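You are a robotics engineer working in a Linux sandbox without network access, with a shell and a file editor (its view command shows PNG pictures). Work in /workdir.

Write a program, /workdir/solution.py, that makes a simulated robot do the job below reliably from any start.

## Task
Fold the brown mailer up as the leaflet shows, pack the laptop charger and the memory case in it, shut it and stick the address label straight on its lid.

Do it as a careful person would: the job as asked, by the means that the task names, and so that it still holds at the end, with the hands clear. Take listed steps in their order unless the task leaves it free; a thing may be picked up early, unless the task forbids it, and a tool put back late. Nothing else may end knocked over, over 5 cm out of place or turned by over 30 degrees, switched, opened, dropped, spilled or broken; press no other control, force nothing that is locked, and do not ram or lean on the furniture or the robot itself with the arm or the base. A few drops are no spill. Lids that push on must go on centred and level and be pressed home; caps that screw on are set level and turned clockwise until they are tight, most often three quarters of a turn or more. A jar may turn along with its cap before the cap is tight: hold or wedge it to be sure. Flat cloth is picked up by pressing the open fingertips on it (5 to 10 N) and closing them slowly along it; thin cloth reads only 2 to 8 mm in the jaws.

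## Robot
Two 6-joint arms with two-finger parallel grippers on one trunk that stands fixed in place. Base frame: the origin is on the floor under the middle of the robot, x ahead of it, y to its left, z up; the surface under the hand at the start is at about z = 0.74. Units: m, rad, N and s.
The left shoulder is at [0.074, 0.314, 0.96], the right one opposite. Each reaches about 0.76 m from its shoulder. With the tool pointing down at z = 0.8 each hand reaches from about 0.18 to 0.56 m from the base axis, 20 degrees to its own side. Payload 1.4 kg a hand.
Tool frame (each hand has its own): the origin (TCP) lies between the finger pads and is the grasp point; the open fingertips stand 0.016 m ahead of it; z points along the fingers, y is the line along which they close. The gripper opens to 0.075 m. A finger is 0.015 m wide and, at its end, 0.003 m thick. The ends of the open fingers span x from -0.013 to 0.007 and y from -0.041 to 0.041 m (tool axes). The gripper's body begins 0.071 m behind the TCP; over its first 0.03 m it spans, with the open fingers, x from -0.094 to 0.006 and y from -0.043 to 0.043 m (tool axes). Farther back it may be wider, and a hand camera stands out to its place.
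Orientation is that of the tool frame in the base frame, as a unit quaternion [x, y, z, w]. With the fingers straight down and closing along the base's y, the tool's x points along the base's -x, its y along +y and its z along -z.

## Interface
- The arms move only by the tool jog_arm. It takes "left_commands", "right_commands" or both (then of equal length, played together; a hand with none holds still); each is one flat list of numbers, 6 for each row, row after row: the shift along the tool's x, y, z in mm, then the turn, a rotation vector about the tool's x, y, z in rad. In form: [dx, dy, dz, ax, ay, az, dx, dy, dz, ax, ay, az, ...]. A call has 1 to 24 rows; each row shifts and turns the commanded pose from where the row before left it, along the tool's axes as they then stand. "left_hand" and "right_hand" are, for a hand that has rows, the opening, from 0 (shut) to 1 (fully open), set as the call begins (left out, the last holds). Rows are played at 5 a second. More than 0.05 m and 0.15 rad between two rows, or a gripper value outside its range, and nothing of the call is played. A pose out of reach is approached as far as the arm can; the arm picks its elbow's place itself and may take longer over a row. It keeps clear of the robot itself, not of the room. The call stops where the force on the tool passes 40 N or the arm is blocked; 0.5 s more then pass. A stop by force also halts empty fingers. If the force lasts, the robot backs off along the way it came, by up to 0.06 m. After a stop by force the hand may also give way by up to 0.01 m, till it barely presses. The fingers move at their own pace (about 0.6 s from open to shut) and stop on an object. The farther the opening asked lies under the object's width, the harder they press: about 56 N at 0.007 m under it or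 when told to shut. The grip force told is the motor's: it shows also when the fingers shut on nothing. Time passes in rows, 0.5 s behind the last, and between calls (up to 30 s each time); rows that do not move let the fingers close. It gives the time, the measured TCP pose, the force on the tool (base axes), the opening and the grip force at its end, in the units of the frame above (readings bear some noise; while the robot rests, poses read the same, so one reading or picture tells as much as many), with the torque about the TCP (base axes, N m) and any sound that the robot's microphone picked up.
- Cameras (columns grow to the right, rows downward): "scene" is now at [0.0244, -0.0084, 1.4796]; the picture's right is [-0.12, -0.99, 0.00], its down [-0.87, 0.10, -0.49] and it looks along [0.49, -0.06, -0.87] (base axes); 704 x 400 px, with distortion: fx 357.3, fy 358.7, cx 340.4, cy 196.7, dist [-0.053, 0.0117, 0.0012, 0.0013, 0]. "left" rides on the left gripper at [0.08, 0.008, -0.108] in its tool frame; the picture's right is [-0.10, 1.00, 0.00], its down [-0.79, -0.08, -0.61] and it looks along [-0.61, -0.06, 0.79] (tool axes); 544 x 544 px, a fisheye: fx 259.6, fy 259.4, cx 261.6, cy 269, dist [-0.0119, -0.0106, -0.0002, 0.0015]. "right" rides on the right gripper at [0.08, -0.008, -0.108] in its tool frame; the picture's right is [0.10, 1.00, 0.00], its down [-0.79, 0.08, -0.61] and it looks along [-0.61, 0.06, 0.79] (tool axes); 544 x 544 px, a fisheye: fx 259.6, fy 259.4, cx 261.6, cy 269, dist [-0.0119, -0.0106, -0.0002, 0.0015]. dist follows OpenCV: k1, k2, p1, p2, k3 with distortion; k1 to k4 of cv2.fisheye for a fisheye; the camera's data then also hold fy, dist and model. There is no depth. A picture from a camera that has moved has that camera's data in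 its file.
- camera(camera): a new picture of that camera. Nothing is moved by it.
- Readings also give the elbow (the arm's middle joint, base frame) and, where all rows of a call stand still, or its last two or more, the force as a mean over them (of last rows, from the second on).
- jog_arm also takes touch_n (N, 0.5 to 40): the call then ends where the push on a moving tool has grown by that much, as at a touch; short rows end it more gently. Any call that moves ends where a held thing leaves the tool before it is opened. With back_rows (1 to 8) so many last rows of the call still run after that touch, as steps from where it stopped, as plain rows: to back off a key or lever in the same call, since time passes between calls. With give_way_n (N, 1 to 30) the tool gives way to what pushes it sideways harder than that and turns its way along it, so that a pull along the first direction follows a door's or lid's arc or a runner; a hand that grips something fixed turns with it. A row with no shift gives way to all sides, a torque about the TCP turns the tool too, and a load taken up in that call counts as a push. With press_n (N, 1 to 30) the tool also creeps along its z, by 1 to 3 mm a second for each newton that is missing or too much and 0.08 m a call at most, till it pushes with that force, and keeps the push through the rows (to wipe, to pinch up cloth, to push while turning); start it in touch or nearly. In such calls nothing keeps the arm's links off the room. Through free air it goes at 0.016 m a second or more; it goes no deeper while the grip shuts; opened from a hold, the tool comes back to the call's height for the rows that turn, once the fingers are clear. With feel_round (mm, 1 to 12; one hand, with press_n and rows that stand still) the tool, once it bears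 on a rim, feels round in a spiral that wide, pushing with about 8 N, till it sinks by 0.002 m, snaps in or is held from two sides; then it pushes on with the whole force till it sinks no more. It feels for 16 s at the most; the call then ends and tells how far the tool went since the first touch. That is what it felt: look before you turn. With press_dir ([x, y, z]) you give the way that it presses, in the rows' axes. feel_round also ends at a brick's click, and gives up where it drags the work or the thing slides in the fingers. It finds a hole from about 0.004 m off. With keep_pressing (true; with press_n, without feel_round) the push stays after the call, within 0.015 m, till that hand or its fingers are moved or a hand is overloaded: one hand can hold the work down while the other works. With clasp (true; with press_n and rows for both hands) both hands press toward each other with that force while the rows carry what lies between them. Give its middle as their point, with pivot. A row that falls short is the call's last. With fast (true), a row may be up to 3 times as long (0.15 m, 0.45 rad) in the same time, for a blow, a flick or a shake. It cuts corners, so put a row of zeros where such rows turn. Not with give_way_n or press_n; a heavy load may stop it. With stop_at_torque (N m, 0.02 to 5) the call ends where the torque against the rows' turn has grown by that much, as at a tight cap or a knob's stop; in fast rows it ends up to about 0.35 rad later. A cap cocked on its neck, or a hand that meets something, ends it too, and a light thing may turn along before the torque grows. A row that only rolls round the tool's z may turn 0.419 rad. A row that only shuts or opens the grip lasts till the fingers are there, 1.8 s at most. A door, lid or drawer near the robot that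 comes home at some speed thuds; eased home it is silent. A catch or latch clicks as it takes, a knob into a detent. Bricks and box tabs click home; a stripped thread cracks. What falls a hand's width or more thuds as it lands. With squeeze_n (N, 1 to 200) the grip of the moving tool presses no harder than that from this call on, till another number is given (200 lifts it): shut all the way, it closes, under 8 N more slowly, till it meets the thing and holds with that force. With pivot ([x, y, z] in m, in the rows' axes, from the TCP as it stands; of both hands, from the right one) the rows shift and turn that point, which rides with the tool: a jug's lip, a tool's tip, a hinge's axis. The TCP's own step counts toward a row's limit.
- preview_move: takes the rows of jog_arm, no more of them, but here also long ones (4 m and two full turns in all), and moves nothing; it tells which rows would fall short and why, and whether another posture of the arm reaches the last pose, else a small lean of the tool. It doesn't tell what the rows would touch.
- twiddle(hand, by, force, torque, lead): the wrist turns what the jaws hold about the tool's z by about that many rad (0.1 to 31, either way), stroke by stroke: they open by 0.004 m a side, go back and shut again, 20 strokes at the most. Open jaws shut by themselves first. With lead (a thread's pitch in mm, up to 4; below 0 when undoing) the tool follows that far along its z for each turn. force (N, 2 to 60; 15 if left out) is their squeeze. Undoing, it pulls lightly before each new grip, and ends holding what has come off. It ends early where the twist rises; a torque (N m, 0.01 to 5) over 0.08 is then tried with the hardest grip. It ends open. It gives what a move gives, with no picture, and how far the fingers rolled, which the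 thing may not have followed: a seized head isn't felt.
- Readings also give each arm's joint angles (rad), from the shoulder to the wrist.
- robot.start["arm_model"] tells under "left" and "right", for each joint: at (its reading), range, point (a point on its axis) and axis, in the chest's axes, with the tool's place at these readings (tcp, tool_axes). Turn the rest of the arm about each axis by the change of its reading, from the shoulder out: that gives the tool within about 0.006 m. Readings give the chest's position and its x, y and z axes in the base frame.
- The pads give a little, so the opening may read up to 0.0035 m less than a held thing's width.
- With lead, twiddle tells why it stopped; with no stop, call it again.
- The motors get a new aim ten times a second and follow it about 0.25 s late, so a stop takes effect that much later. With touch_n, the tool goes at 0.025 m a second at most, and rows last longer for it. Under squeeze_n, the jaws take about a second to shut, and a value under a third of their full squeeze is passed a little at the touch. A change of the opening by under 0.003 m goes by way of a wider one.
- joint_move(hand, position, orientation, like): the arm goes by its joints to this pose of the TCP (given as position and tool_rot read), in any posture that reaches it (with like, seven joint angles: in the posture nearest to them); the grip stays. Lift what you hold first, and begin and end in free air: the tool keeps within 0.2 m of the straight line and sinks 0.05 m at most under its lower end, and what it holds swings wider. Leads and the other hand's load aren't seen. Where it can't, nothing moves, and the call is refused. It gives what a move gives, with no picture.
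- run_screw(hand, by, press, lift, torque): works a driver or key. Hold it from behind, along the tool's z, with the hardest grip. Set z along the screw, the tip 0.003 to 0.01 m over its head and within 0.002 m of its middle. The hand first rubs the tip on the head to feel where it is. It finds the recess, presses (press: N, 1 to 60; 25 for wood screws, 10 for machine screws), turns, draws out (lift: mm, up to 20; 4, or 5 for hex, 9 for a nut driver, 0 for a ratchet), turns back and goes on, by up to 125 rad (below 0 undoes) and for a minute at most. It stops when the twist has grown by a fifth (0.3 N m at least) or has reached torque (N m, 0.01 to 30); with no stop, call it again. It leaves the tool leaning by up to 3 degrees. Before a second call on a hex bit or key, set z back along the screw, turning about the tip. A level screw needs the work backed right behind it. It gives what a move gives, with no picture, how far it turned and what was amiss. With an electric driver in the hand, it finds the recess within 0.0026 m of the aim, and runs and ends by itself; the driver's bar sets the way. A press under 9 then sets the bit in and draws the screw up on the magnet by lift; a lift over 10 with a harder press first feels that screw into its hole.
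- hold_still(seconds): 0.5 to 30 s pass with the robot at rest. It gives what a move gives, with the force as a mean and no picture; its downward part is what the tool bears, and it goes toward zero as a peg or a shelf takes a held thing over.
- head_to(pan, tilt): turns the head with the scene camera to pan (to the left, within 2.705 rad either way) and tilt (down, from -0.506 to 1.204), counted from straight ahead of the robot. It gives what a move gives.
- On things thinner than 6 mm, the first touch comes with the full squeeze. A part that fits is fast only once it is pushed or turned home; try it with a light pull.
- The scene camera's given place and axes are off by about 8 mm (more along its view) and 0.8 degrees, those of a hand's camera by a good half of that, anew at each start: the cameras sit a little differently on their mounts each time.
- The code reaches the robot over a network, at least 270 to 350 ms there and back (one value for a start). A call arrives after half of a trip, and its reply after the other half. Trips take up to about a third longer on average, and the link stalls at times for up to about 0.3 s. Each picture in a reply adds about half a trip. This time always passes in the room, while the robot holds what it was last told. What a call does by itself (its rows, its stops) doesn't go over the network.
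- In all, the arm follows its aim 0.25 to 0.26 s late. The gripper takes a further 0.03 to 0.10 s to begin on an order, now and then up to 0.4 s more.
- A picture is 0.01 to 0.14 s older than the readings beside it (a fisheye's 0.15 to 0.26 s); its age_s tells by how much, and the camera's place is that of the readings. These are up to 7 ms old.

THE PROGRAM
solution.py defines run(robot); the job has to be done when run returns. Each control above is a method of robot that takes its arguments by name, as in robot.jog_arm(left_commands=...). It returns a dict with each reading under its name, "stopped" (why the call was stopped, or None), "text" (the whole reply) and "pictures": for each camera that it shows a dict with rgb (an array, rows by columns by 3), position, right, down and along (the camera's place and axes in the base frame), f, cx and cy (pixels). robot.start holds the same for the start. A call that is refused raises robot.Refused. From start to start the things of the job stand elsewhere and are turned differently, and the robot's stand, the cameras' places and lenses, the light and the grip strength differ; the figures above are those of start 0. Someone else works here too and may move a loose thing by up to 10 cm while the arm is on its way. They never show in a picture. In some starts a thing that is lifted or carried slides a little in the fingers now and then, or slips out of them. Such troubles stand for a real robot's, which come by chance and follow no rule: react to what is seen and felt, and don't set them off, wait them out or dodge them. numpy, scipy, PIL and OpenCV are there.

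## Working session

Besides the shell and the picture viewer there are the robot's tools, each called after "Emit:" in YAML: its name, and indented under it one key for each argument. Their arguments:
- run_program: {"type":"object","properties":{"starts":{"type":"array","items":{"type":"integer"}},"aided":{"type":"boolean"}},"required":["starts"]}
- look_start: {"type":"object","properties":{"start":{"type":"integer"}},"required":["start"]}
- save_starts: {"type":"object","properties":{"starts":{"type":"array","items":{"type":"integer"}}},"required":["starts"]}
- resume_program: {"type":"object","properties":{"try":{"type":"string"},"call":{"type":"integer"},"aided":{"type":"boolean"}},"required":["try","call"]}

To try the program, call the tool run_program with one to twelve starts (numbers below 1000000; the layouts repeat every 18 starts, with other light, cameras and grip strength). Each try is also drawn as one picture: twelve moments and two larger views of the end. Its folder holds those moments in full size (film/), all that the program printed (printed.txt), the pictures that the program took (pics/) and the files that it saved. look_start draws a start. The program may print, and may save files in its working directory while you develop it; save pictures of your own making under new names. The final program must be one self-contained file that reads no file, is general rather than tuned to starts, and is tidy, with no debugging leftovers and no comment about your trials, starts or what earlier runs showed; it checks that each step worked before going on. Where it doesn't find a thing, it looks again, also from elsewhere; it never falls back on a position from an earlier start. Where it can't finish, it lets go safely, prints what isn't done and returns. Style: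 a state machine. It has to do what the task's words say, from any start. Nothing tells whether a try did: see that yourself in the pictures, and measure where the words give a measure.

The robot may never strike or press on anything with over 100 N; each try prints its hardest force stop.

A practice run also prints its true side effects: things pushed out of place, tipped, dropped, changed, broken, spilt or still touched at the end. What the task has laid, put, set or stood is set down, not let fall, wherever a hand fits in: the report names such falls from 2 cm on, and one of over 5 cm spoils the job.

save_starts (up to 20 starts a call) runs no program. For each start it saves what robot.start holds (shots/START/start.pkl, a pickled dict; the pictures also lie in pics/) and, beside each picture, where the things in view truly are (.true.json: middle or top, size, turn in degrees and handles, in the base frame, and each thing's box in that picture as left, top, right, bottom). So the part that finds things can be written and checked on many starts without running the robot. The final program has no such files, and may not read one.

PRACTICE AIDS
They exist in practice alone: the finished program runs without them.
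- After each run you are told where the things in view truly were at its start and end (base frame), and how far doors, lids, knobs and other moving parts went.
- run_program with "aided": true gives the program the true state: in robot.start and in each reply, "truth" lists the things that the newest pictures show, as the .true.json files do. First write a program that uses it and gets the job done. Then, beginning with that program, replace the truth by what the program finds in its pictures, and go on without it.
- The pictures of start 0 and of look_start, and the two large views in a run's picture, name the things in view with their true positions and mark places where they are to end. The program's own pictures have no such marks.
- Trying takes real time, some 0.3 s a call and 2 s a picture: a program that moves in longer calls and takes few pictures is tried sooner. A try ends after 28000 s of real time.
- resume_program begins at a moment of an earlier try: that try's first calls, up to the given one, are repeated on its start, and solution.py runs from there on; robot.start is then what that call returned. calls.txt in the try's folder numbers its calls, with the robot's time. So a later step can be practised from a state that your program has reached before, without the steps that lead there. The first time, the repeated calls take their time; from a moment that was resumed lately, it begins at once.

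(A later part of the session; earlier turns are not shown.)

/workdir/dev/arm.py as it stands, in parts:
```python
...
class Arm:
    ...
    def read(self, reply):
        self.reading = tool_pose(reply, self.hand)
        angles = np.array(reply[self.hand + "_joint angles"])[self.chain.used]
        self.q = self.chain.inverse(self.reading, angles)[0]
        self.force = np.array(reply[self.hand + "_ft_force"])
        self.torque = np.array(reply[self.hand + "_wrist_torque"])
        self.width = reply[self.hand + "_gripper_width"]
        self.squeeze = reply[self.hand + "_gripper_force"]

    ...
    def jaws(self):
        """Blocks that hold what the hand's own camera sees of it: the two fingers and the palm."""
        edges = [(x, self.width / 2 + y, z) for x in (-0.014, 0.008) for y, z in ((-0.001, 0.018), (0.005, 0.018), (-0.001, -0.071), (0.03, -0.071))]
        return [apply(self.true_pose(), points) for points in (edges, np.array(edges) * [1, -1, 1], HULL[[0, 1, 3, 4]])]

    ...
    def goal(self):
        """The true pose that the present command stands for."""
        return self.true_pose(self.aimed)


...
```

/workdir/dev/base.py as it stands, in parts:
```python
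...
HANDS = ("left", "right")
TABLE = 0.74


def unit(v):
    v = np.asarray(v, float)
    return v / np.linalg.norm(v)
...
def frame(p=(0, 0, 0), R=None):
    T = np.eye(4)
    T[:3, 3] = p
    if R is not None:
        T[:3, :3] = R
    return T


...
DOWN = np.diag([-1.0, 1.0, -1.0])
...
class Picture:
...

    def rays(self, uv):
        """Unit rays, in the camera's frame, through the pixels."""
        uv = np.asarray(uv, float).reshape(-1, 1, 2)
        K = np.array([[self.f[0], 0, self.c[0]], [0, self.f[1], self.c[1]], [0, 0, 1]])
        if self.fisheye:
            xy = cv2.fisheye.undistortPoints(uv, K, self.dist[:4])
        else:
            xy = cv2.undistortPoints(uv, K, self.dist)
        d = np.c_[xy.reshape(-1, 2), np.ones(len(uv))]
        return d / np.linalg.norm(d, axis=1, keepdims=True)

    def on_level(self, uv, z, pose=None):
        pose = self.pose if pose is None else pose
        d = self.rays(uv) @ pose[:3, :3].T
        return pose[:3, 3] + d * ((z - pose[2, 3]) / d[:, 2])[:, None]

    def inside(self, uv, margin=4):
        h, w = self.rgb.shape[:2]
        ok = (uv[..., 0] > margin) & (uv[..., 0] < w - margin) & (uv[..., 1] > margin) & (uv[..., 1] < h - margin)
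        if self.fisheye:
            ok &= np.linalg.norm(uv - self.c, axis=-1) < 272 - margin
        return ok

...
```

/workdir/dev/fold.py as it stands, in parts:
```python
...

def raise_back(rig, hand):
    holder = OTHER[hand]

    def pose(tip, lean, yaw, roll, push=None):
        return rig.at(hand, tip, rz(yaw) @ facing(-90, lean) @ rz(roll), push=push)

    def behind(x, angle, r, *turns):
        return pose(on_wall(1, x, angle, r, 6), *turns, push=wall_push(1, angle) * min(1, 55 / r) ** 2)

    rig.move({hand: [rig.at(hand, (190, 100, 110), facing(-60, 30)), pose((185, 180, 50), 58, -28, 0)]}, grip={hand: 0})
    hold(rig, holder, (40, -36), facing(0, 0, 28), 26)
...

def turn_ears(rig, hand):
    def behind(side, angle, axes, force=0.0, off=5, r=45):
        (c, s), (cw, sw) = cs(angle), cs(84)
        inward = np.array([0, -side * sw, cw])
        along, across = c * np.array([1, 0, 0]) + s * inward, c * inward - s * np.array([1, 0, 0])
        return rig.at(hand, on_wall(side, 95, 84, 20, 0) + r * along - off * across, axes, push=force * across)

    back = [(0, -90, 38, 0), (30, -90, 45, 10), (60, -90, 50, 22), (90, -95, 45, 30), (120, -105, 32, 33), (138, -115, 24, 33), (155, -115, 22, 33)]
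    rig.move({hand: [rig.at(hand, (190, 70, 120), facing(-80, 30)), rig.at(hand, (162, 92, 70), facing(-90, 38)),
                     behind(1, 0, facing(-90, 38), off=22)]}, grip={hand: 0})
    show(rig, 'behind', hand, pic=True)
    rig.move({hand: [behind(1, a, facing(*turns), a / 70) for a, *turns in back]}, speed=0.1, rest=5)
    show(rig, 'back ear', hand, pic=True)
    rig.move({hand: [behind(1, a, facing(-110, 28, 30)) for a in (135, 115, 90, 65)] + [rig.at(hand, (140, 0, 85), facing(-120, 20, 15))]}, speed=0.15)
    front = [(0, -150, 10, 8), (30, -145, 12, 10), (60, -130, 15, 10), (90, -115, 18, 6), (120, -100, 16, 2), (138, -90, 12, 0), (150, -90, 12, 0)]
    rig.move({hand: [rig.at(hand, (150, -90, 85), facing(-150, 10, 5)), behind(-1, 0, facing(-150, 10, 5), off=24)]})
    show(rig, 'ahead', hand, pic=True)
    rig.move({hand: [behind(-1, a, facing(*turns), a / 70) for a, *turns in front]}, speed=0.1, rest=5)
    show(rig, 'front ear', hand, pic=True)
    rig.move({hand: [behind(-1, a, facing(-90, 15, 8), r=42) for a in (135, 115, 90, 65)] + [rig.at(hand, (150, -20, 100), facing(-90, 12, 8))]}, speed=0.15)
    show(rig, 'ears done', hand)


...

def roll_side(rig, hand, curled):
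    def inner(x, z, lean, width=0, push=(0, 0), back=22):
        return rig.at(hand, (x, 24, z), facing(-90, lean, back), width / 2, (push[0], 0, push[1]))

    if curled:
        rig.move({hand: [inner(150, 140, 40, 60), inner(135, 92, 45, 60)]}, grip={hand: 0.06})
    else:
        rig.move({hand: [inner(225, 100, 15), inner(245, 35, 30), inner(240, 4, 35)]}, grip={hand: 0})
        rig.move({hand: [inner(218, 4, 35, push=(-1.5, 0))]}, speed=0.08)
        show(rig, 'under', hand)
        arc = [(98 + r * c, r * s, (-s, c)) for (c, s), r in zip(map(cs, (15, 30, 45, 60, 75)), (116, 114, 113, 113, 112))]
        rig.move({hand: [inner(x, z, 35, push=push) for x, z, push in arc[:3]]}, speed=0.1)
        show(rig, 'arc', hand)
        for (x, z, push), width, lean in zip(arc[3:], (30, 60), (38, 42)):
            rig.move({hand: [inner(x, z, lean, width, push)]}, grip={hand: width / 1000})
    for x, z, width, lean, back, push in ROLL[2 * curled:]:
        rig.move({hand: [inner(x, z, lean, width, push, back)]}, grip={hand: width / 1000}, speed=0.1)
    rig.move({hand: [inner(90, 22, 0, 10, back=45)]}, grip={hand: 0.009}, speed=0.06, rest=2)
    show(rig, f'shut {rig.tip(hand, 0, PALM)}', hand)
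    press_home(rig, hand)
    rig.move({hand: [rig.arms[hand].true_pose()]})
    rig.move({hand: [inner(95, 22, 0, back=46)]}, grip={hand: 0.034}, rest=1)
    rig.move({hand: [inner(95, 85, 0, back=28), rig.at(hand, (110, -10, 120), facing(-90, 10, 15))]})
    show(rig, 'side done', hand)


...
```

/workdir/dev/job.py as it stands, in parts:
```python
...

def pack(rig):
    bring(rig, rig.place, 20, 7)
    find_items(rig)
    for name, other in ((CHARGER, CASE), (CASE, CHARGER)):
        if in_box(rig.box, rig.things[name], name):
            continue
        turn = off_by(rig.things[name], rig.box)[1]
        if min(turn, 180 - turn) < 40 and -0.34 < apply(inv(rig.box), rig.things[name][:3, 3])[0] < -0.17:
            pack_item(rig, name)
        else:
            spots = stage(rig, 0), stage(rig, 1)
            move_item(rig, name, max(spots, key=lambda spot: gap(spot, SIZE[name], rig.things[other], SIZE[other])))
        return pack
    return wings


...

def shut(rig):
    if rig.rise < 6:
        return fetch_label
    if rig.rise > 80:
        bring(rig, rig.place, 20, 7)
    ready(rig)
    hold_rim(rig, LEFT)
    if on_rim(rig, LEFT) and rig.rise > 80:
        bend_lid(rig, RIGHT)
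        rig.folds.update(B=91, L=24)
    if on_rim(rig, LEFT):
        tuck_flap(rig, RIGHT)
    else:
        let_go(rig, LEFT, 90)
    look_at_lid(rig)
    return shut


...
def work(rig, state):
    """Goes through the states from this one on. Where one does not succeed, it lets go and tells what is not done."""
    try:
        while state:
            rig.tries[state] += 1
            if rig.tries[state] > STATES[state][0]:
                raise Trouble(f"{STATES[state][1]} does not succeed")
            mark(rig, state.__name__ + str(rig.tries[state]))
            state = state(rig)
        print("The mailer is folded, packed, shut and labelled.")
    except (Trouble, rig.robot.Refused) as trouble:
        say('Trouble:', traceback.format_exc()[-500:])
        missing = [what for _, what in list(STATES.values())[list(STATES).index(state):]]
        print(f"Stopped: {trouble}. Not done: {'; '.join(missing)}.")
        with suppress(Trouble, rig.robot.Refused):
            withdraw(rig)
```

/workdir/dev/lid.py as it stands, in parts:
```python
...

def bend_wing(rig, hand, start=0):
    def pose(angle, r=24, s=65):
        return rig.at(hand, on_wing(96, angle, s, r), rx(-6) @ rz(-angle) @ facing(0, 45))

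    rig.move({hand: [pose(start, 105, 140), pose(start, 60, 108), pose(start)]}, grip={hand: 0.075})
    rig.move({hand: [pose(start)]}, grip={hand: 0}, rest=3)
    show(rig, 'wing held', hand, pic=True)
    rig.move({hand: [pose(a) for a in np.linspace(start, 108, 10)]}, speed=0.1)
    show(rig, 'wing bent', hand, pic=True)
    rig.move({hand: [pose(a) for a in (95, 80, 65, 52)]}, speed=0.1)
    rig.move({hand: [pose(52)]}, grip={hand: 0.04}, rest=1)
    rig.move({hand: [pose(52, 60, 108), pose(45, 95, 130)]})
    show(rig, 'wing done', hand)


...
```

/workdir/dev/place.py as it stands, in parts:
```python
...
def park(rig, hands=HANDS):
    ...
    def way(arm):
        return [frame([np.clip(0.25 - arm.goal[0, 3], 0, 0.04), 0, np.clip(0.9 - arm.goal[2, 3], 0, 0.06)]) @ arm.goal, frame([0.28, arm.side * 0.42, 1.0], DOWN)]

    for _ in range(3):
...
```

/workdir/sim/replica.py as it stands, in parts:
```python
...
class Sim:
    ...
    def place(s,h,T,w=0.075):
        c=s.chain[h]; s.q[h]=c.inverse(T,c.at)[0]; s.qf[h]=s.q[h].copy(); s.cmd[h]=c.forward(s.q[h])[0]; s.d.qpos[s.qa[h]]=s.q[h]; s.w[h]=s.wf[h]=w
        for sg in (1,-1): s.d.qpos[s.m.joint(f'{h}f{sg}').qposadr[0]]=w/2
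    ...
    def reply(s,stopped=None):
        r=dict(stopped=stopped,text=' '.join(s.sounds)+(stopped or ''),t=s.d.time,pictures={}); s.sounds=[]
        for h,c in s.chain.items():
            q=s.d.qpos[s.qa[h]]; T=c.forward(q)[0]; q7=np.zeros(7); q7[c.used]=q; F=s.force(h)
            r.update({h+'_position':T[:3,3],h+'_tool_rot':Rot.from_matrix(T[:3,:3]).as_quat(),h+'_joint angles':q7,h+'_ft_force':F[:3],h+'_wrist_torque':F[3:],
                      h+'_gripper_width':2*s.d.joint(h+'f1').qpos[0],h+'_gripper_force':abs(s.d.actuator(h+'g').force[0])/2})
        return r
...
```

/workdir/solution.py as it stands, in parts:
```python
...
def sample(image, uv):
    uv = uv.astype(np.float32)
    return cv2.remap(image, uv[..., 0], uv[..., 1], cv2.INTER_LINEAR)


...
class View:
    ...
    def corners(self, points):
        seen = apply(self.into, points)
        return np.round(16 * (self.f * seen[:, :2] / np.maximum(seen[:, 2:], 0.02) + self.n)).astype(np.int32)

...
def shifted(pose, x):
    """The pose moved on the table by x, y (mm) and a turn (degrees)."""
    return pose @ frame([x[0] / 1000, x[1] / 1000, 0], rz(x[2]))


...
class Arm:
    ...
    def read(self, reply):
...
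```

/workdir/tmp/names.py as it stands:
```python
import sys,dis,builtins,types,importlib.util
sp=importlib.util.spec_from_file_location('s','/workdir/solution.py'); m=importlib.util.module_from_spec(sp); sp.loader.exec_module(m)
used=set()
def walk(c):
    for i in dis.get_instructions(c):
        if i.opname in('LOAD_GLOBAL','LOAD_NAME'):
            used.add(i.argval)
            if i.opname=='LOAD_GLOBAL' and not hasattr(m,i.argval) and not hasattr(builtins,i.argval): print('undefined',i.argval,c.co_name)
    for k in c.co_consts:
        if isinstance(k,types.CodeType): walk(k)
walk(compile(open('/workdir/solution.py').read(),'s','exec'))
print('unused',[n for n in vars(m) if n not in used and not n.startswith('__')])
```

```bash
cd /workdir; python3 final.py; python3 tmp/names.py; cat > tmp/unused.py <<'E'
import ast
src=open('/workdir/solution.py').read(); t=ast.parse(src)
for f in ast.walk(t):
    if isinstance(f,ast.FunctionDef):
        st={n.id for n in ast.walk(f) if isinstance(n,ast.Name) and isinstance(n.ctx,ast.Store)}|{a.arg for a in f.args.args}
        ld={n.id for n in ast.walk(f) if isinstance(n,ast.Name) and isinstance(n.ctx,ast.Load)}
        u=st-ld-{'_','self'}
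        if u: print(f.name,u)
at={n.attr for n in ast.walk(t) if isinstance(n,ast.Attribute) and isinstance(n.ctx,ast.Load)}
print('attrs',{n.attr for n in ast.walk(t) if isinstance(n,ast.Attribute) and isinstance(n.ctx,ast.Store)}-at)
print('methods',[m.name for c in t.body if isinstance(c,ast.ClassDef) for m in c.body if isinstance(m,ast.FunctionDef) and m.name not in at])
print('long',[i+1 for i,l in enumerate(src.split('\n')) if len(l)>140])
print('nodoc',[f.name for f in t.body if isinstance(f,ast.FunctionDef) and not ast.get_docstring(f) and f.end_lineno-f.lineno>8])
E
python3 tmp/unused.py; cat dev/things.py; grep -n "#" solution.py | cut -c1-170
```

```text
unused ['run']
attrs {'torque'}
methods ['__init__', 'on_level', '__init__', '__init__', '__init__', '__init__']
long [588, 724, 905, 1183, 1213, 1228, 1232, 1233, 1236, 1364, 1519]
nodoc ['raise_back', 'turn_ears', 'roll_side', 'bend_wing', 'front_wall', 'ears', 'pack', 'wings', 'shut']


# ---------------------------------------------------------------- the loose things
CHARGER, CASE, LABEL = "laptop charger", "memory case", "address label"
SIZE = {CHARGER: (105, 44, 22), CASE: (82, 42, 16), LABEL: (76, 114, 0)}
FEEDER_TOP = TABLE + 0.075


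def block(x, y, low, high, ahead=0):
    return slab([(sx * x / 2, ahead + sy * y / 2) for sx in (-1, 1) for sy in (-1, 1)], low, high) / 1000


def colours(picture, camera, hidden):
    """The picture's colours as shares of the table's."""
    view = View(picture, camera, np.array([camera[0, 3] * 0.3 + 0.3, camera[1, 3], TABLE]), 0.3, 0.004, hidden)
    near = view.paint(view.blank(), slab([(0.25, -0.5), (0.62, -0.5), (0.62, 0.42), (0.25, 0.42)], TABLE, TABLE), 1)
    seen = sample(picture.rgb, view.uv)[view.shown & (near > 0)].astype(float)
    table = np.median(seen[seen[:, 0] > np.median(seen[:, 0])], axis=0) if len(seen) > 50 else picture.rgb.max((0, 1))
    return cv2.GaussianBlur((picture.rgb / table).astype(np.float32), (0, 0), 0.5)


def likeness(name, rgb, white=1.5):
    """From 1, where the colour is that of the thing, down to -1."""
    r, g, b = np.moveaxis(rgb, -1, 0)
    like = {CHARGER: lambda: np.minimum((0.64 - np.maximum(g, b)) / 0.15, (b - r + 0.03) / 0.04),
            CASE: lambda: (b - 1.35 * r - 0.1) / 0.15,
            LABEL: lambda: np.minimum((b / white - 0.68) / 0.12, (r - 0.5) / 0.1)}[name]()
    return np.clip(like, -1, 1)


def fit_thing(picture, camera, rgb, name, guess, turns, hidden, on_feeder=False):
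    """The pose near the guess, or near its turns, where the thing's outline matches best, and how well (1 at best)."""
    view = View(picture, camera, guess[:3, 3], 0.14, 0.0007, hidden)
    seen, (x, y, z) = sample(rgb, view.uv), SIZE[name]
    middle = view.shown & (view.paint(view.blank(), apply(guess, block(60, 60, 0, z)), 1) > 0)
    white = max(1.15, np.percentile(seen[middle, 2], 85)) if middle.any() else 1.5
    view.weigh(likeness(name, seen, white), likeness(CHARGER, seen), np.ones(view.shown.shape))
    lettering = block(x - 14, y - 14, 0, 0) if name == LABEL else block(60, 27, z, z)
    parts = [block(120, 118, -75, 0, 25) if on_feeder else block(x + 16, y + 16, 0, z), block(x, y, 0, z), lettering]

    def sums(move):
        drawing = view.blank()
        for mark, points in enumerate(parts, 1):
            view.paint(drawing, apply(shifted(guess, move), points), mark)
        return view.sums(drawing, 4), drawing

    def score(move):
        if np.hypot(*move[:2]) > 65:
            return -np.inf
        like, dark, _ = sums(move)[0]
        return like[2] + 0.3 * like[3] + (0.3 * dark[1] if on_feeder else -0.5 * like[1])

    move = max((climb(score, np.array([0, 0, turn], float), np.eye(3), (10, 4)) for turn in turns), key=lambda f: f[1])[0]
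    move, best = climb(score, move, np.eye(3), (2, 1, 0.4))
    (like, dark, area), drawing = sums(move)
    around = (dark[1] if on_feeder else -like[1]) / max(area[1], 1)
    shown = area[2] / max(view.area * (drawing == 2).sum(), 1)
    return Fit(shifted(guess, move), None, best, min(like[2] / max(area[2], 1), around + 0.3, 2 * shown - 0.3))


def find_thing(picture, camera, name, hidden):
    """The best match for an item within the left hand's range, or for the label on its feeder within the right one's."""
    rgb, height = colours(picture, camera, hidden), FEEDER_TOP if name == LABEL else TABLE
    X, Y = np.meshgrid(np.arange(0.16, 0.72, 0.004), np.arange(-0.15, 0.58, 0.004) * (-1 if name == LABEL else 1))
    uv = picture.project(np.stack([X, Y, np.full(X.shape, height + SIZE[name][2] / 2000)], -1), camera)
    top, shown = sample(rgb, uv), picture.inside(uv)
    view = View(picture, camera, np.array([X.mean(), Y.mean(), height]), 0.7, 0.005, hidden)
    shown &= sample(view.shown.astype(np.float32), view.corners(np.c_[X.ravel(), Y.ravel(), np.full(X.size, height)]).reshape(*X.shape, 2) / 16) > 0.5

    def blob(of, narrow, wide):
        found = ((likeness(of, top) > 0) & shown).astype(np.float32)
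        return [cv2.GaussianBlur(found, (0, 0), size) for size in (narrow, wide)]

    near, far = blob(name, 4, 12)
    promise = near * blob(CHARGER, 4, 12)[1] if name == LABEL else near - 1.3 * far
    fits = []
    for _ in range(6):
        k = np.unravel_index(promise.argmax(), X.shape)
        promise[np.hypot(X - X[k], Y - Y[k]) < 0.06] = -1
        turns = range(0, 360 if name == LABEL else 180, 45)
        fits.append(fit_thing(picture, camera, rgb, name, frame([X[k], Y[k], height]), turns, hidden, name == LABEL))
        if fits[-1].quality > 0.6:
            break
    return max(fits, key=lambda fit: fit.quality)


def floor_before(picture, camera):
    """The strip between the robot and where the table comes into view."""
    xs = np.arange(0.16, 0.3, 0.002)
    view = picture.top_view(frame([0, 0, TABLE]), xs, np.arange(-0.3, 0.3, 0.004), camera)[0]
    edge = xs[np.median(np.diff(channels(view)[1], axis=1), axis=0).argmax()] + 0.003
    return slab([(0.1, -0.7), (edge, -0.7), (edge, 0.7), (0.1, 0.7)], TABLE, TABLE)
188:# ---------------------------------------------------------------- the mailer
189:# Box frame: origin on the table under the middle of the base, x to the right, y to the lid.
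320:# ---------------------------------------------------------------- the mailer's shape, drawn and compared
351:CREASED = list(PANELS)[1:]      # front, back, lid, tuck flap; left and right: ears, wing, outer wall, top, inner wall
443:BROWNER = 0.17      # by so much the card is browner than the table
523:# ---------------------------------------------------------------- the loose things
615:# ---------------------------------------------------------------- the arms
617:CORNER = np.array([0.006, 0, 0.016])    # the tip's lowest edge when the hand leans to its camera's side
618:PALM = np.array([0.006, 0, -0.071])     # the front edge of the gripper's body
623:LEAD = 0.125        # the robot drops a command that lies much farther than this from the tool
624:STRETCHED = 0.6     # the elbow is kept bent by this much
635:        self.errors = np.zeros(22)      # joint offsets (6), compliances (4), the camera's seat (6), the arm's foot (6)
773:        self.seat = np.eye(4)                       # how the scene camera sits off its given pose
774:        self.seen = self.floor = None               # the last sight of the scene, and the floor in it
775:        self.box = self.place = None                # where the mailer is, and where it is worked on
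778:        self.grip_side = 0                          # the bearing of the hand's camera while it holds the label
840:                # Card slipping from between the fingers is no fault: both hands take up what they were doing.
901:# ---------------------------------------------------------------- getting ready
944:# From the blank's middle, for the left hand: the tool's x and y and its height, then its yaw, pitch and roll.
980:# ---------------------------------------------------------------- looking
1097:# ---------------------------------------------------------------- folding
1098:# Places are in mm in the box frame, written for the right hand (Rig.at mirrors them for the left).
1257:# The inner fingertip's x and z, the opening, the hand's lean outward and backward, and its push.
1298:# ---------------------------------------------------------------- packing
1299:BERTH = {CHARGER: (-22, 24, 8), CASE: (30, -23, -8)}    # place in the box, and the hand's lean off the nearer wall
1300:STAGES = ((-292, -72), (-256, 100))                     # beside the blank, where no folding hand comes down
1452:# ---------------------------------------------------------------- the lid
1568:# The lid's rise, the flap's angle, and how far along the flap the fingertip lies.
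1621:# ---------------------------------------------------------------- the label
1623:SPOT = 18       # the leaflet has the label this far right of the lid's middle
1624:STIFF = 38      # the label bends this far from its end
1625:PINCH = 17      # so much of it is taken between the fingers
1626:DROOP = 11      # by so many degrees the held label hangs below the line of the fingers
1677:    # The lower finger sticks where it first meets the label's edge, so the hand backs out as that edge swings up.
1755:# ---------------------------------------------------------------- the job, state by state
1756:# Each state goes by what was last seen: it names the next state if its part is done, or else has one try at it.
2025:# The states in their order: how often each may come up, and what is missing until it is through.
```

```bash
cd /workdir; python3 - <<'E'
def sub(f,a,b):
    s=open(f).read(); assert a in s,(f,a); open(f,'w').write(s.replace(a,b))
sub('dev/base.py','''    def on_level(self, uv, z, pose=None):
        pose = self.pose if pose is None else pose
        d = self.rays(uv) @ pose[:3, :3].T
        return pose[:3, 3] + d * ((z - pose[2, 3]) / d[:, 2])[:, None]

''','')
s=open('dev/base.py').read()
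a=s.index('    def rays(self'); b=s.index('    def inside(self')
open('dev/base.py','w').write(s[:a]+s[b:])
sub('dev/base.py','TABLE = 0.74\n\n\n','TABLE = 0.74\n\n\n# ---------------------------------------------------------------- poses, pictures and kinematics\n')
sub('dev/arm.py','        self.torque = np.array(reply[self.hand + "_wrist_torque"])\n','')
sub('dev/fold.py','def raise_back(rig, hand):\n','def raise_back(rig, hand):\n    """Slides the fingers under the lid by its lifted wing, raises lid and back wall together and bends the wall far over."""\n')
sub('dev/fold.py','def turn_ears(rig, hand):\n','def turn_ears(rig, hand):\n    """Sweeps the back ear and then the front ear far in, so that they spring back to stand across the box."""\n')
sub('dev/fold.py','def roll_side(rig, hand, curled):\n','def roll_side(rig, hand, curled):\n    """Lifts the side strip, rolls it over the ears between the fingers and locks its tabs."""\n')
sub('dev/lid.py','def bend_wing(rig, hand, start=0):\n','def bend_wing(rig, hand, start=0):\n    """Pinches the wing and turns it about its crease."""\n')
sub('dev/job.py','def pack(rig):\n','def pack(rig):\n    """Puts in the first item that is not seen in the box, or lays it ready again if it has been shifted."""\n')
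sub('dev/job.py','def shut(rig):\n','def shut(rig):\n    """One hand holds the box down by its rim while the other brings the lid over and tucks the flap in."""\n')
sub('dev/job.py','except (Trouble, rig.robot.Refused) as trouble:','except (Trouble, rig.robot.Refused, np.linalg.LinAlgError) as trouble:')
sub('dev/things.py','''    shown &= sample(view.shown.astype(np.float32), view.corners(np.c_[X.ravel(), Y.ravel(), np.full(X.size, height)]).reshape(*X.shape, 2) / 16) > 0.5
''','''    in_view = view.corners(np.c_[X.ravel(), Y.ravel(), np.full(X.size, height)]).reshape(*X.shape, 2) / 16
    shown &= sample(view.shown.astype(np.float32), in_view) > 0.5
''')
sub('dev/arm.py','''        edges = [(x, self.width / 2 + y, z) for x in (-0.014, 0.008) for y, z in ((-0.001, 0.018), (0.005, 0.018), (-0.001, -0.071), (0.03, -0.071))]
''','''        profile = (-0.001, 0.018), (0.005, 0.018), (-0.001, -0.071), (0.03, -0.071)
        edges = [(x, self.width / 2 + y, z) for x in (-0.014, 0.008) for y, z in profile]
''')
sub('dev/place.py','''        return [frame([np.clip(0.25 - arm.goal[0, 3], 0, 0.04), 0, np.clip(0.9 - arm.goal[2, 3], 0, 0.06)]) @ arm.goal, frame([0.28, arm.side * 0.42, 1.0], DOWN)]
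''','''        clear = frame([np.clip(0.25 - arm.goal[0, 3], 0, 0.04), 0, np.clip(0.9 - arm.goal[2, 3], 0, 0.06)])
        return [clear @ arm.goal, frame([0.28, arm.side * 0.42, 1.0], DOWN)]
''')
E
python3 final.py; python3 tmp/names.py; python3 tmp/unused.py; grep -n "\.rays\|\.torque" solution.py; tail -45 solution.py; cp solution.py tmp/final1.py
```

```text
unused ['run']
attrs set()
methods ['__init__', '__init__', '__init__', '__init__', '__init__']
long [1171, 1201, 1217, 1221, 1222, 1225, 1354, 1510]
nodoc ['front_wall', 'ears', 'wings']
    if rig.rise > 6:
        raise Trouble("the lid has come open")
    return None


# The states in their order: how often each may come up, and what is missing until it is through.
STATES = {survey: (1, "finding the things"), learn_hands: (3, "calibrating the hands"), lay_ready: (12, "laying the items ready"),
          nick_strips: (9, "creasing the side strips"), nick_wing: (6, "creasing the left wing"),
          nick_front: (9, "creasing the front wall"), back_wall: (8, "raising the back wall"),
          front_wall: (8, "raising the front wall"), ears: (18, "turning the ears in"), side_wall: (8, "rolling the side walls"),
          pack: (12, "packing the charger and the memory case"), wings: (7, "folding the lid's wings"),
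          flap: (4, "folding the tuck flap"), shut: (6, "shutting the lid"), fetch_label: (7, "taking the label"),
          stick_label: (1, "sticking the label on"), rub_down: (1, "rubbing the label down")}


def withdraw(rig):
    """Sets down what a hand holds, lets go and takes both hands away."""
    for hand, arm in rig.arms.items():
        arm.rest()
        if arm.width > 0.03 and arm.squeeze > 10:
            rig.move({hand: [frame([0, 0, TABLE + 0.02 - arm.goal[2, 3]]) @ arm.goal]}, speed=0.05, touch_n=12)
        rig.move({hand: [arm.goal]}, grip={hand: arm.width + 0.008}, rest=2)
        let_go(rig, hand, 80)
    park(rig)


def work(rig, state):
    """Goes through the states from this one on. Where one does not succeed, it lets go and tells what is not done."""
    try:
        while state:
            rig.tries[state] += 1
            if rig.tries[state] > STATES[state][0]:
                raise Trouble(f"{STATES[state][1]} does not succeed")
            print(f"{rig.reply['t']:5.0f} s: {STATES[state][1]}")
            state = state(rig)
        print("The mailer is folded, packed, shut and labelled.")
    except (Trouble, rig.robot.Refused, np.linalg.LinAlgError) as trouble:
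        missing = [what for _, what in list(STATES.values())[list(STATES).index(state):]]
        print(f"Stopped: {trouble}. Not done: {'; '.join(missing)}.")
        with suppress(Trouble, rig.robot.Refused):
            withdraw(rig)


def run(robot):
    work(Rig(robot), survey)
```

Emit:
run_program:
  starts: [192,193,196,187,195,197,181,189,180,184,185,191]
  aided: false

```text
start 192: the program ran to its end; ended at 1152 s after 486 calls; force stops 0; side effects: none; picture: runs/077_start192/film.png
truly, at the start (base frame, m): brown mailer middle [0.325, -0.125, 0.741], turned -83.0 degrees; laptop charger middle [0.367, 0.224, 0.751], turned 43.0 degrees; brown mailer inside top [0.329, -0.125, 0.743], turned -83.0 degrees; memory case middle [0.615, 0.172, 0.748], turned 120.0 degrees; address label middle [0.413, -0.418, 0.815], turned -85.0 degrees; brown mailer left inner wall middle [0.302, 0.072, 0.741], turned to 0.0 degrees (shut 90.0, open 0.0); brown mailer left wall top middle [0.306, 0.038, 0.741], turned to 0.0 degrees (shut 90.0, open 0.0); brown mailer left outer wall middle [0.31, 0.004, 0.741], turned to 0.0 degrees (shut 90.0, open 0.0); brown mailer left front ear middle [0.22, -0.015, 0.741], turned to -0.0 degrees (shut 90.0, open 0.0); brown mailer front wall middle [0.233, -0.136, 0.741], turned to 0.0 degrees (shut 90.0, open 0.0); brown mailer right outer wall middle [0.341, -0.255, 0.741], turned to 0.0 degrees (shut 90.0, open 0.0); brown mailer right front ear middle [0.249, -0.258, 0.741], turned to -0.0 degrees (shut 90.0, open 0.0); brown mailer left back ear middle [0.402, 0.007, 0.741], turned to 0.0 degrees (shut 90.0, open 0.0); brown mailer back wall middle [0.418, -0.114, 0.741], turned to -0.0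 degrees (shut 90.0, open 0.0); brown mailer right wall top middle [0.345, -0.289, 0.741], turned to 0.0 degrees (shut 90.0, open 0.0); brown mailer right back ear middle [0.431, -0.236, 0.741], turned to 0.0 degrees (shut 90.0, open 0.0)
truly, at the end (base frame, m): brown mailer middle [0.422, 0.033, 0.741], turned -62.0 degrees; laptop charger middle [0.43, 0.058, 0.754], turned -63.0 degrees; memory case middle [0.412, -0.002, 0.751], turned 118.0 degrees; address label middle [0.434, 0.018, 0.804], turned -61.0 degrees; red plug middle [0.269, 0.415, 0.745], turned -90.0 degrees; label feeder middle [0.438, -0.415, 0.777], turned -85.0 degrees; yellow plug middle [0.268, 0.525, 0.746], turned -90.0 degrees; red lead middle [0.42, 0.415, 0.743]; orange plug middle [0.27, 0.58, 0.744], turned -90.0 degrees; yellow lead middle [0.42, 0.525, 0.743]; orange lead middle [0.42, 0.578, 0.743]; brown mailer left wall top middle [0.377, 0.117, 0.805], turned to 87.6 degrees (shut 90.0, open 0.0); new keyboard middle [0.41, -0.665, 0.751], turned 0.0 degrees; red plug middle [0.572, 0.415, 0.745], turned -90.0 degrees; brown mailer left outer wall middle [0.375, 0.12, 0.773], turned to 89.6 degrees (shut 90.0, open 0.0); brown mailer left back ear middle [0.406, 0.133, 0.771], turned to 89.6 degrees (shut 90.0, open 0.0)
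truly, parts that move: brown mailer left inner wall turns from 90 (shut) to 0 (open) degrees: 0 at the start, 0 to 122.8 on the way, 91.6 at the end; brown mailer left wall top turns from 90 (shut) to 0 (open) degrees: 0 at the start, 0 to 89.8 on the way, 87.6 at the end; brown mailer left outer wall turns from 90 (shut) to 0 (open) degrees: 0 at the start, -0.2 to 91.7 on the way, 89.6 at the end; brown mailer left front ear turns from 90 (shut) to 0 (open) degrees: -0 at the start, -10.9 to 160 on the way, 89.5 at the end; brown mailer front wall turns from 90 (shut) to 0 (open) degrees: 0 at the start, 0 to 140.1 on the way, 84.4 at the end; brown mailer right outer wall turns from 90 (shut) to 0 (open) degrees: 0 at the start, -0.2 to 90.7 on the way, 89.6 at the end; brown mailer right front ear turns from 90 (shut) to 0 (open) degrees: -0 at the start, -10.9 to 160.9 on the way, 89.5 at the end; brown mailer left back ear turns from 90 (shut) to 0 (open) degrees: 0 at the start, -12.8 to 148.2 on the way, 89.6 at the end
    0 s: finding the things
    5 s: calibrating the hands
   92 s: laying the items ready
  116 s: laying the items ready
  140 s: laying the items ready
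  144 s: creasing the side strips
  181 s: creasing the side strips
  198 s: creasing the side strips
  198 s: creasing the left wing
  218 s: creasing the left wing
  218 s: creasing the front wall
  256 s: creasing the front wall
  277 s: creasing the front wall
  277 s: raising the back wall
  339 s: raising the back wall
  339 s: raising the front wall
  402 s: raising the front wall
  402 s: turning the ears in
  462 s: turning the ears in
  462 s: rolling the side walls
  534 s: turning the ears in
  534 s: rolling the side walls
  601 s: turning the ears in
  643 s: turning the ears in
  643 s: rolling the side walls
  707 s: turning the ears in
  707 s: packing the charger and the memory case
  734 s: packing the charger and the memory case
  760 s: packing the charger and the memory case
  764 s: folding the lid's wings
  827 s: folding the lid's wings
  897 s: folding the lid's wings
  897 s: folding the tuck flap
  939 s: folding the tuck flap
  939 s: shutting the lid
  994 s: shutting the lid
  994 s: taking the label
 1012 s: taking the label
 1043 s: sticking the label on
 1081 s: rubbing the label down
The mailer is folded, packed, shut and labelled.

start 193: the program ran to its end; ended at 1050 s after 460 calls; force stops 4, the hardest at 40 N; side effects: none; picture: runs/077_start193/film.png
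truly, at the start (base frame, m): brown mailer middle [0.391, 0.05, 0.741], turned -77.0 degrees; laptop charger middle [0.37, 0.407, 0.751], turned 101.0 degrees; brown mailer inside top [0.395, 0.051, 0.743], turned -77.0 degrees; memory case middle [0.533, 0.315, 0.748], turned -70.0 degrees; address label middle [0.536, -0.323, 0.815], turned -64.0 degrees; red plug middle [0.319, 0.565, 0.745], turned -90.0 degrees; brown mailer right front ear middle [0.328, -0.089, 0.741], turned to -0.0 degrees (shut 90.0, open 0.0); brown mailer front wall middle [0.3, 0.03, 0.741], turned to 0.0 degrees (shut 90.0, open 0.0); yellow plug middle [0.318, 0.675, 0.746], turned -90.0 degrees; orange plug middle [0.32, 0.73, 0.744], turned -90.0 degrees; brown mailer right outer wall middle [0.419, -0.077, 0.741], turned to 0.0 degrees (shut 90.0, open 0.0); brown mailer right wall top middle [0.427, -0.111, 0.741], turned to 0.0 degrees (shut 90.0, open 0.0); brown mailer right inner wall middle [0.435, -0.144, 0.741], turned to 0.0 degrees (shut 90.0, open 0.0); red lead middle [0.47, 0.565, 0.743]; brown mailer left front ear middle [0.274, 0.149, 0.741], turned to -0.0 degrees (shut 90.0, open 0.0); yellow lead middle [0.47, 0.675, 0.743]
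truly, at the end (base frame, m): brown mailer middle [0.378, 0.022, 0.741], turned -90.0 degrees; laptop charger middle [0.284, 0.312, 0.751], turned 90.0 degrees; brown mailer inside top [0.382, 0.022, 0.743], turned -90.0 degrees; memory case middle [0.456, 0.276, 0.748], turned -90.0 degrees; address label middle [0.536, -0.323, 0.815], turned -64.0 degrees; red plug middle [0.319, 0.565, 0.745], turned -90.0 degrees; new keyboard middle [0.46, -0.515, 0.751], turned 0.0 degrees; brown mailer left inner wall middle [0.377, 0.178, 0.788], turned to 85.4 degrees (shut 90.0, open 0.0); red lead middle [0.47, 0.565, 0.743]; brown mailer left wall top middle [0.377, 0.185, 0.757], turned to 11.0 degrees (shut 90.0, open 0.0); yellow plug middle [0.318, 0.675, 0.746], turned -90.0 degrees; brown mailer right inner wall middle [0.379, -0.175, 0.752], turned to 18.2 degrees (shut 90.0, open 0.0); label feeder middle [0.56, -0.311, 0.777], turned -64.0 degrees; brown mailer left lid wing middle [0.484, 0.131, 0.857], turned to 22.7 degrees (shut 90.0, open 0.0); brown mailer left outer wall middle [0.377, 0.151, 0.749], turned to 13.0 degrees (shut 90.0, open 0.0); retaining cap middle [0.481, -0.646, 0.767], turned -90.0 degrees
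truly, parts that move: brown mailer right front ear turns from 90 (shut) to 0 (open) degrees: -0 at the start, -11.6 to 0.1 on the way, -0.3 at the end; brown mailer front wall turns from 90 (shut) to 0 (open) degrees: 0 at the start, 0 to 140.5 on the way, 83.9 at the end; brown mailer right outer wall turns from 90 (shut) to 0 (open) degrees: 0 at the start, -0.1 to 0.9 on the way, 0.1 at the end; brown mailer right wall top turns from 90 (shut) to 0 (open) degrees: 0 at the start, -1.3 to 1 on the way, 0.5 at the end; brown mailer right inner wall turns from 90 (shut) to 0 (open) degrees: 0 at the start, 0 to 44.1 on the way, 18.2 at the end; brown mailer left front ear turns from 90 (shut) to 0 (open) degrees: -0 at the start, -11.6 to 166.1 on the way, 91.5 at the end; brown mailer left inner wall turns from 90 (shut) to 0 (open) degrees: 0 at the start, 0 to 151.1 on the way, 85.4 at the end; brown mailer left wall top turns from 90 (shut) to 0 (open) degrees: 0 at the start, -1.6 to 25.2 on the way, 11 at the end
    0 s: finding the things
    5 s: calibrating the hands
   91 s: laying the items ready
  113 s: laying the items ready
  136 s: laying the items ready
  140 s: creasing the side strips
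  156 s: creasing the side strips
  172 s: creasing the side strips
  189 s: creasing the side strips
  189 s: creasing the left wing
  209 s: creasing the left wing
  209 s: creasing the front wall
  247 s: creasing the front wall
  267 s: creasing the front wall
  267 s: raising the back wall
  329 s: raising the back wall
  416 s: raising the back wall
  416 s: raising the front wall
  476 s: raising the front wall
  476 s: turning the ears in
  536 s: turning the ears in
  536 s: rolling the side walls
  606 s: turning the ears in
  606 s: rolling the side walls
  679 s: turning the ears in
  679 s: rolling the side walls
  746 s: turning the ears in
  746 s: rolling the side walls
  823 s: turning the ears in
  823 s: rolling the side walls
  889 s: turning the ears in
  889 s: rolling the side walls
  952 s: turning the ears in
  952 s: rolling the side walls
  996 s: turning the ears in
  996 s: rolling the side walls
 1038 s: turning the ears in
Stopped: rolling the side walls does not succeed. Not done: rolling the side walls; packing the charger and the memory case; folding the lid's wings; folding the tuck flap; shutting the lid; taking the label; sticking the label on; rubbing the label down.

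start 196: the program ran to its end; ended at 1323 s after 559 calls; force stops 1, the hardest at 40 N; side effects: none; picture: runs/077_start196/film.png
truly, at the start (base frame, m): brown mailer middle [0.334, -0.023, 0.741], turned -93.0 degrees; laptop charger middle [0.292, 0.352, 0.751], turned -82.0 degrees; brown mailer inside top [0.338, -0.023, 0.743], turned -93.0 degrees; memory case middle [0.493, 0.331, 0.748], turned -21.0 degrees; address label middle [0.476, -0.287, 0.815], turned -76.0 degrees; brown mailer right outer wall middle [0.327, -0.153, 0.741], turned to 0.0 degrees (shut 90.0, open 0.0); brown mailer left inner wall middle [0.345, 0.176, 0.741], turned to 0.0 degrees (shut 90.0, open 0.0); brown mailer right wall top middle [0.325, -0.187, 0.741], turned to 0.0 degrees (shut 90.0, open 0.0); brown mailer right front ear middle [0.236, -0.14, 0.741], turned to -0.0 degrees (shut 90.0, open 0.0); brown mailer left wall top middle [0.343, 0.142, 0.741], turned to 0.0 degrees (shut 90.0, open 0.0); brown mailer front wall middle [0.241, -0.018, 0.741], turned to 0.0 degrees (shut 90.0, open 0.0); brown mailer right back ear middle [0.419, -0.15, 0.741], turned to 0.0 degrees (shut 90.0, open 0.0); brown mailer right inner wall middle [0.323, -0.222, 0.741], turned to 0.0 degrees (shut 90.0, open 0.0); brown mailer left outer wall middle [0.341, 0.107, 0.741], turned to 0.0 degrees (shut 90.0, open 0.0); brown mailer back wall middle [0.427, -0.028, 0.741], turned to -0.0 degrees (shut 90.0, open 0.0); brown mailer left front ear middle [0.249, 0.104, 0.741], turned to -0.0 degrees (shut 90.0, open 0.0)
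truly, at the end (base frame, m): brown mailer middle [0.431, 0.036, 0.741], turned -76.0 degrees; laptop charger middle [0.443, 0.063, 0.754], turned -76.0 degrees; brown mailer inside top [0.435, 0.037, 0.743], turned -76.0 degrees; memory case middle [0.412, 0.004, 0.751], turned -75.0 degrees; address label middle [0.441, 0.019, 0.804], turned -76.0 degrees; red plug middle [0.269, 0.515, 0.745], turned -90.0 degrees; red lead middle [0.42, 0.515, 0.743]; new keyboard middle [0.41, -0.565, 0.751], turned 0.0 degrees; yellow plug middle [0.268, 0.625, 0.746], turned -90.0 degrees; label feeder middle [0.501, -0.281, 0.777], turned -76.0 degrees; yellow lead middle [0.42, 0.625, 0.743]; orange plug middle [0.27, 0.68, 0.744], turned -90.0 degrees; brown mailer left wall top middle [0.407, 0.128, 0.805], turned to 82.4 degrees (shut 90.0, open 0.0); brown mailer left outer wall middle [0.406, 0.131, 0.773], turned to 89.6 degrees (shut 90.0, open 0.0); retaining cap middle [0.431, -0.696, 0.767], turned -90.0 degrees; orange lead middle [0.42, 0.678, 0.743]
truly, parts that move: brown mailer right outer wall turns from 90 (shut) to 0 (open) degrees: 0 at the start, -0.2 to 90.6 on the way, 89.7 at the end; brown mailer left inner wall turns from 90 (shut) to 0 (open) degrees: 0 at the start, 0 to 123.5 on the way, 96.9 at the end; brown mailer right wall top turns from 90 (shut) to 0 (open) degrees: 0 at the start, -1.7 to 80.5 on the way, 77.8 at the end; brown mailer right front ear turns from 90 (shut) to 0 (open) degrees: -0 at the start, -11.1 to 161.6 on the way, 89.5 at the end; brown mailer left wall top turns from 90 (shut) to 0 (open) degrees: 0 at the start, 0 to 84.4 on the way, 82.4 at the end; brown mailer front wall turns from 90 (shut) to 0 (open) degrees: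 0 at the start, 0 to 140.2 on the way, 84 at the end; brown mailer right back ear turns from 90 (shut) to 0 (open) degrees: 0 at the start, -0.8 to 160.4 on the way, 89.6 at the end; brown mailer right inner wall turns from 90 (shut) to 0 (open) degrees: 0 at the start, 0 to 135.4 on the way, 101.4 at the end
    0 s: finding the things
    4 s: calibrating the hands
   71 s: laying the items ready
   93 s: laying the items ready
  118 s: laying the items ready
  122 s: creasing the side strips
  159 s: creasing the side strips
  176 s: creasing the side strips
  194 s: creasing the side strips
  194 s: creasing the left wing
  215 s: creasing the left wing
  234 s: creasing the left wing
  234 s: creasing the front wall
  256 s: creasing the front wall
  277 s: creasing the front wall
  296 s: creasing the front wall
  336 s: creasing the front wall
  356 s: creasing the front wall
  356 s: raising the back wall
  420 s: raising the back wall
  420 s: raising the front wall
  483 s: raising the front wall
  483 s: turning the ears in
  543 s: turning the ears in
  543 s: rolling the side walls
  610 s: turning the ears in
  673 s: turning the ears in
  673 s: rolling the side walls
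  734 s: turning the ears in
  734 s: packing the charger and the memory case
  764 s: packing the charger and the memory case
  774 s: packing the charger and the memory case
  784 s: packing the charger and the memory case
  794 s: packing the charger and the memory case
  804 s: packing the charger and the memory case
  814 s: packing the charger and the memory case
  824 s: packing the charger and the memory case
  834 s: packing the charger and the memory case
  861 s: packing the charger and the memory case
  888 s: packing the charger and the memory case
  892 s: folding the lid's wings
  957 s: folding the lid's wings
 1026 s: folding the lid's wings
 1026 s: folding the tuck flap
 1069 s: folding the tuck flap
 1069 s: shutting the lid
 1126 s: shutting the lid
 1172 s: shutting the lid
 1172 s: taking the label
 1190 s: taking the label
 1217 s: sticking the label on
 1250 s: rubbing the label down
The mailer is folded, packed, shut and labelled.

start 187: the program ran to its end; ended at 1415 s after 589 calls; force stops 9, the hardest at 40 N; side effects: none; picture: runs/077_start187/film.png
truly, at the start (base frame, m): brown mailer middle [0.314, -0.12, 0.741], turned -119.0 degrees; laptop charger middle [0.405, 0.26, 0.751], turned 109.0 degrees; brown mailer inside top [0.317, -0.122, 0.743], turned -119.0 degrees; memory case middle [0.301, 0.26, 0.748], turned 20.0 degrees; address label middle [0.322, -0.479, 0.815], turned -105.0 degrees; brown mailer left front ear middle [0.293, 0.031, 0.741], turned to -0.0 degrees (shut 90.0, open 0.0); brown mailer right back ear middle [0.335, -0.272, 0.741], turned to 0.0 degrees (shut 90.0, open 0.0); brown mailer back wall middle [0.395, -0.165, 0.741], turned to -0.0 degrees (shut 90.0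, open 0.0); brown mailer right outer wall middle [0.251, -0.234, 0.741], turned to 0.0 degrees (shut 90.0, open 0.0); brown mailer right wall top middle [0.234, -0.265, 0.741], turned to 0.0 degrees (shut 90.0, open 0.0); brown mailer left outer wall middle [0.376, -0.007, 0.741], turned to 0.0 degrees (shut 90.0, open 0.0); brown mailer left wall top middle [0.393, 0.024, 0.741], turned to 0.0 degrees (shut 90.0, open 0.0); brown mailer right lid wing middle [0.422, -0.307, 0.741], turned to 0.0 degrees (shut 90.0, open 0.0); brown mailer left inner wall middle [0.41, 0.054, 0.741], turned to 0.0 degrees (shut 90.0, open 0.0); brown mailer front wall middle [0.232, -0.075, 0.741], turned to 0.0 degrees (shut 90.0, open 0.0); brown mailer right inner wall middle [0.217, -0.295, 0.741], turned to 0.0 degrees (shut 90.0, open 0.0)
truly, at the end (base frame, m): brown mailer middle [0.412, -0.038, 0.741], turned -105.0 degrees; laptop charger middle [0.456, 0.274, 0.751], turned 90.0 degrees; brown mailer inside top [0.416, -0.039, 0.743], turned -105.0 degrees; memory case middle [0.285, 0.311, 0.748], turned -91.0 degrees; address label middle [0.322, -0.479, 0.815], turned -105.0 degrees; label feeder middle [0.347, -0.486, 0.777], turned -105.0 degrees; red plug middle [0.219, 0.415, 0.745], turned -90.0 degrees; red lead middle [0.37, 0.415, 0.743]; yellow plug middle [0.218, 0.525, 0.746], turned -90.0 degrees; yellow lead middle [0.37, 0.525, 0.743]; orange plug middle [0.22, 0.58, 0.744], turned -90.0 degrees; orange lead middle [0.37, 0.578, 0.743]; brown mailer right inner wall middle [0.363, -0.23, 0.75], turned to 16.3 degrees (shut 90.0, open 0.0); red plug middle [0.522, 0.415, 0.745], turned -90.0 degrees; brown mailer right wall top middle [0.371, -0.198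, 0.742], turned to -0.1 degrees (shut 90.0, open 0.0); brown mailer right lid wing middle [0.495, -0.174, 0.854], turned to -0.4 degrees (shut 90.0, open 0.0)
truly, parts that move: brown mailer left front ear turns from 90 (shut) to 0 (open) degrees: -0 at the start, -2.1 to 157.9 on the way, 89.4 at the end; brown mailer right back ear turns from 90 (shut) to 0 (open) degrees: 0 at the start, 0 to 0.2 on the way, 0.1 at the end; brown mailer back wall turns from 90 (shut) to 0 (open) degrees: -0 at the start, -0.1 to 129.7 on the way, 65.7 at the end; brown mailer right outer wall turns from 90 (shut) to 0 (open) degrees: 0 at the start, -0.2 to 0.9 on the way, 0.1 at the end; brown mailer right wall top turns from 90 (shut) to 0 (open) degrees: 0 at the start, -1.3 to 1 on the way, -0.1 at the end; brown mailer left outer wall turns from 90 (shut) to 0 (open) degrees: 0 at the start, -0.2 to 108.4 on the way, 63.6 at the end; brown mailer left wall top turns from 90 (shut) to 0 (open) degrees: 0 at the start, 0 to 13.8 on the way, 1 at the end; brown mailer right lid wing turns from 90 (shut) to 0 (open) degrees: 0 at the start, -0.5 to 0.1 on the way, -0.4 at the end
    0 s: finding the things
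    5 s: calibrating the hands
  108 s: laying the items ready
  128 s: laying the items ready
  151 s: laying the items ready
  156 s: creasing the side strips
  209 s: creasing the side strips
  226 s: creasing the side strips
  226 s: creasing the left wing
  245 s: creasing the left wing
  245 s: creasing the front wall
  284 s: creasing the front wall
  303 s: creasing the front wall
  342 s: creasing the front wall
  342 s: raising the back wall
  403 s: raising the back wall
  503 s: raising the back wall
  503 s: raising the front wall
  562 s: raising the front wall
  562 s: turning the ears in
  620 s: turning the ears in
  620 s: rolling the side walls
  669 s: turning the ears in
  669 s: rolling the side walls
  768 s: turning the ears in
  768 s: rolling the side walls
  855 s: turning the ears in
  855 s: rolling the side walls
  968 s: turning the ears in
  968 s: rolling the side walls
 1069 s: turning the ears in
 1069 s: rolling the side walls
 1182 s: turning the ears in
 1182 s: rolling the side walls
 1295 s: turning the ears in
 1295 s: rolling the side walls
 1400 s: turning the ears in
Stopped: rolling the side walls does not succeed. Not done: rolling the side walls; packing the charger and the memory case; folding the lid's wings; folding the tuck flap; shutting the lid; taking the label; sticking the label on; rubbing the label down.

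start 195: the program ran to its end; ended at 239 s after 119 calls; force stops 0; side effects: none; picture: runs/077_start195/film.png
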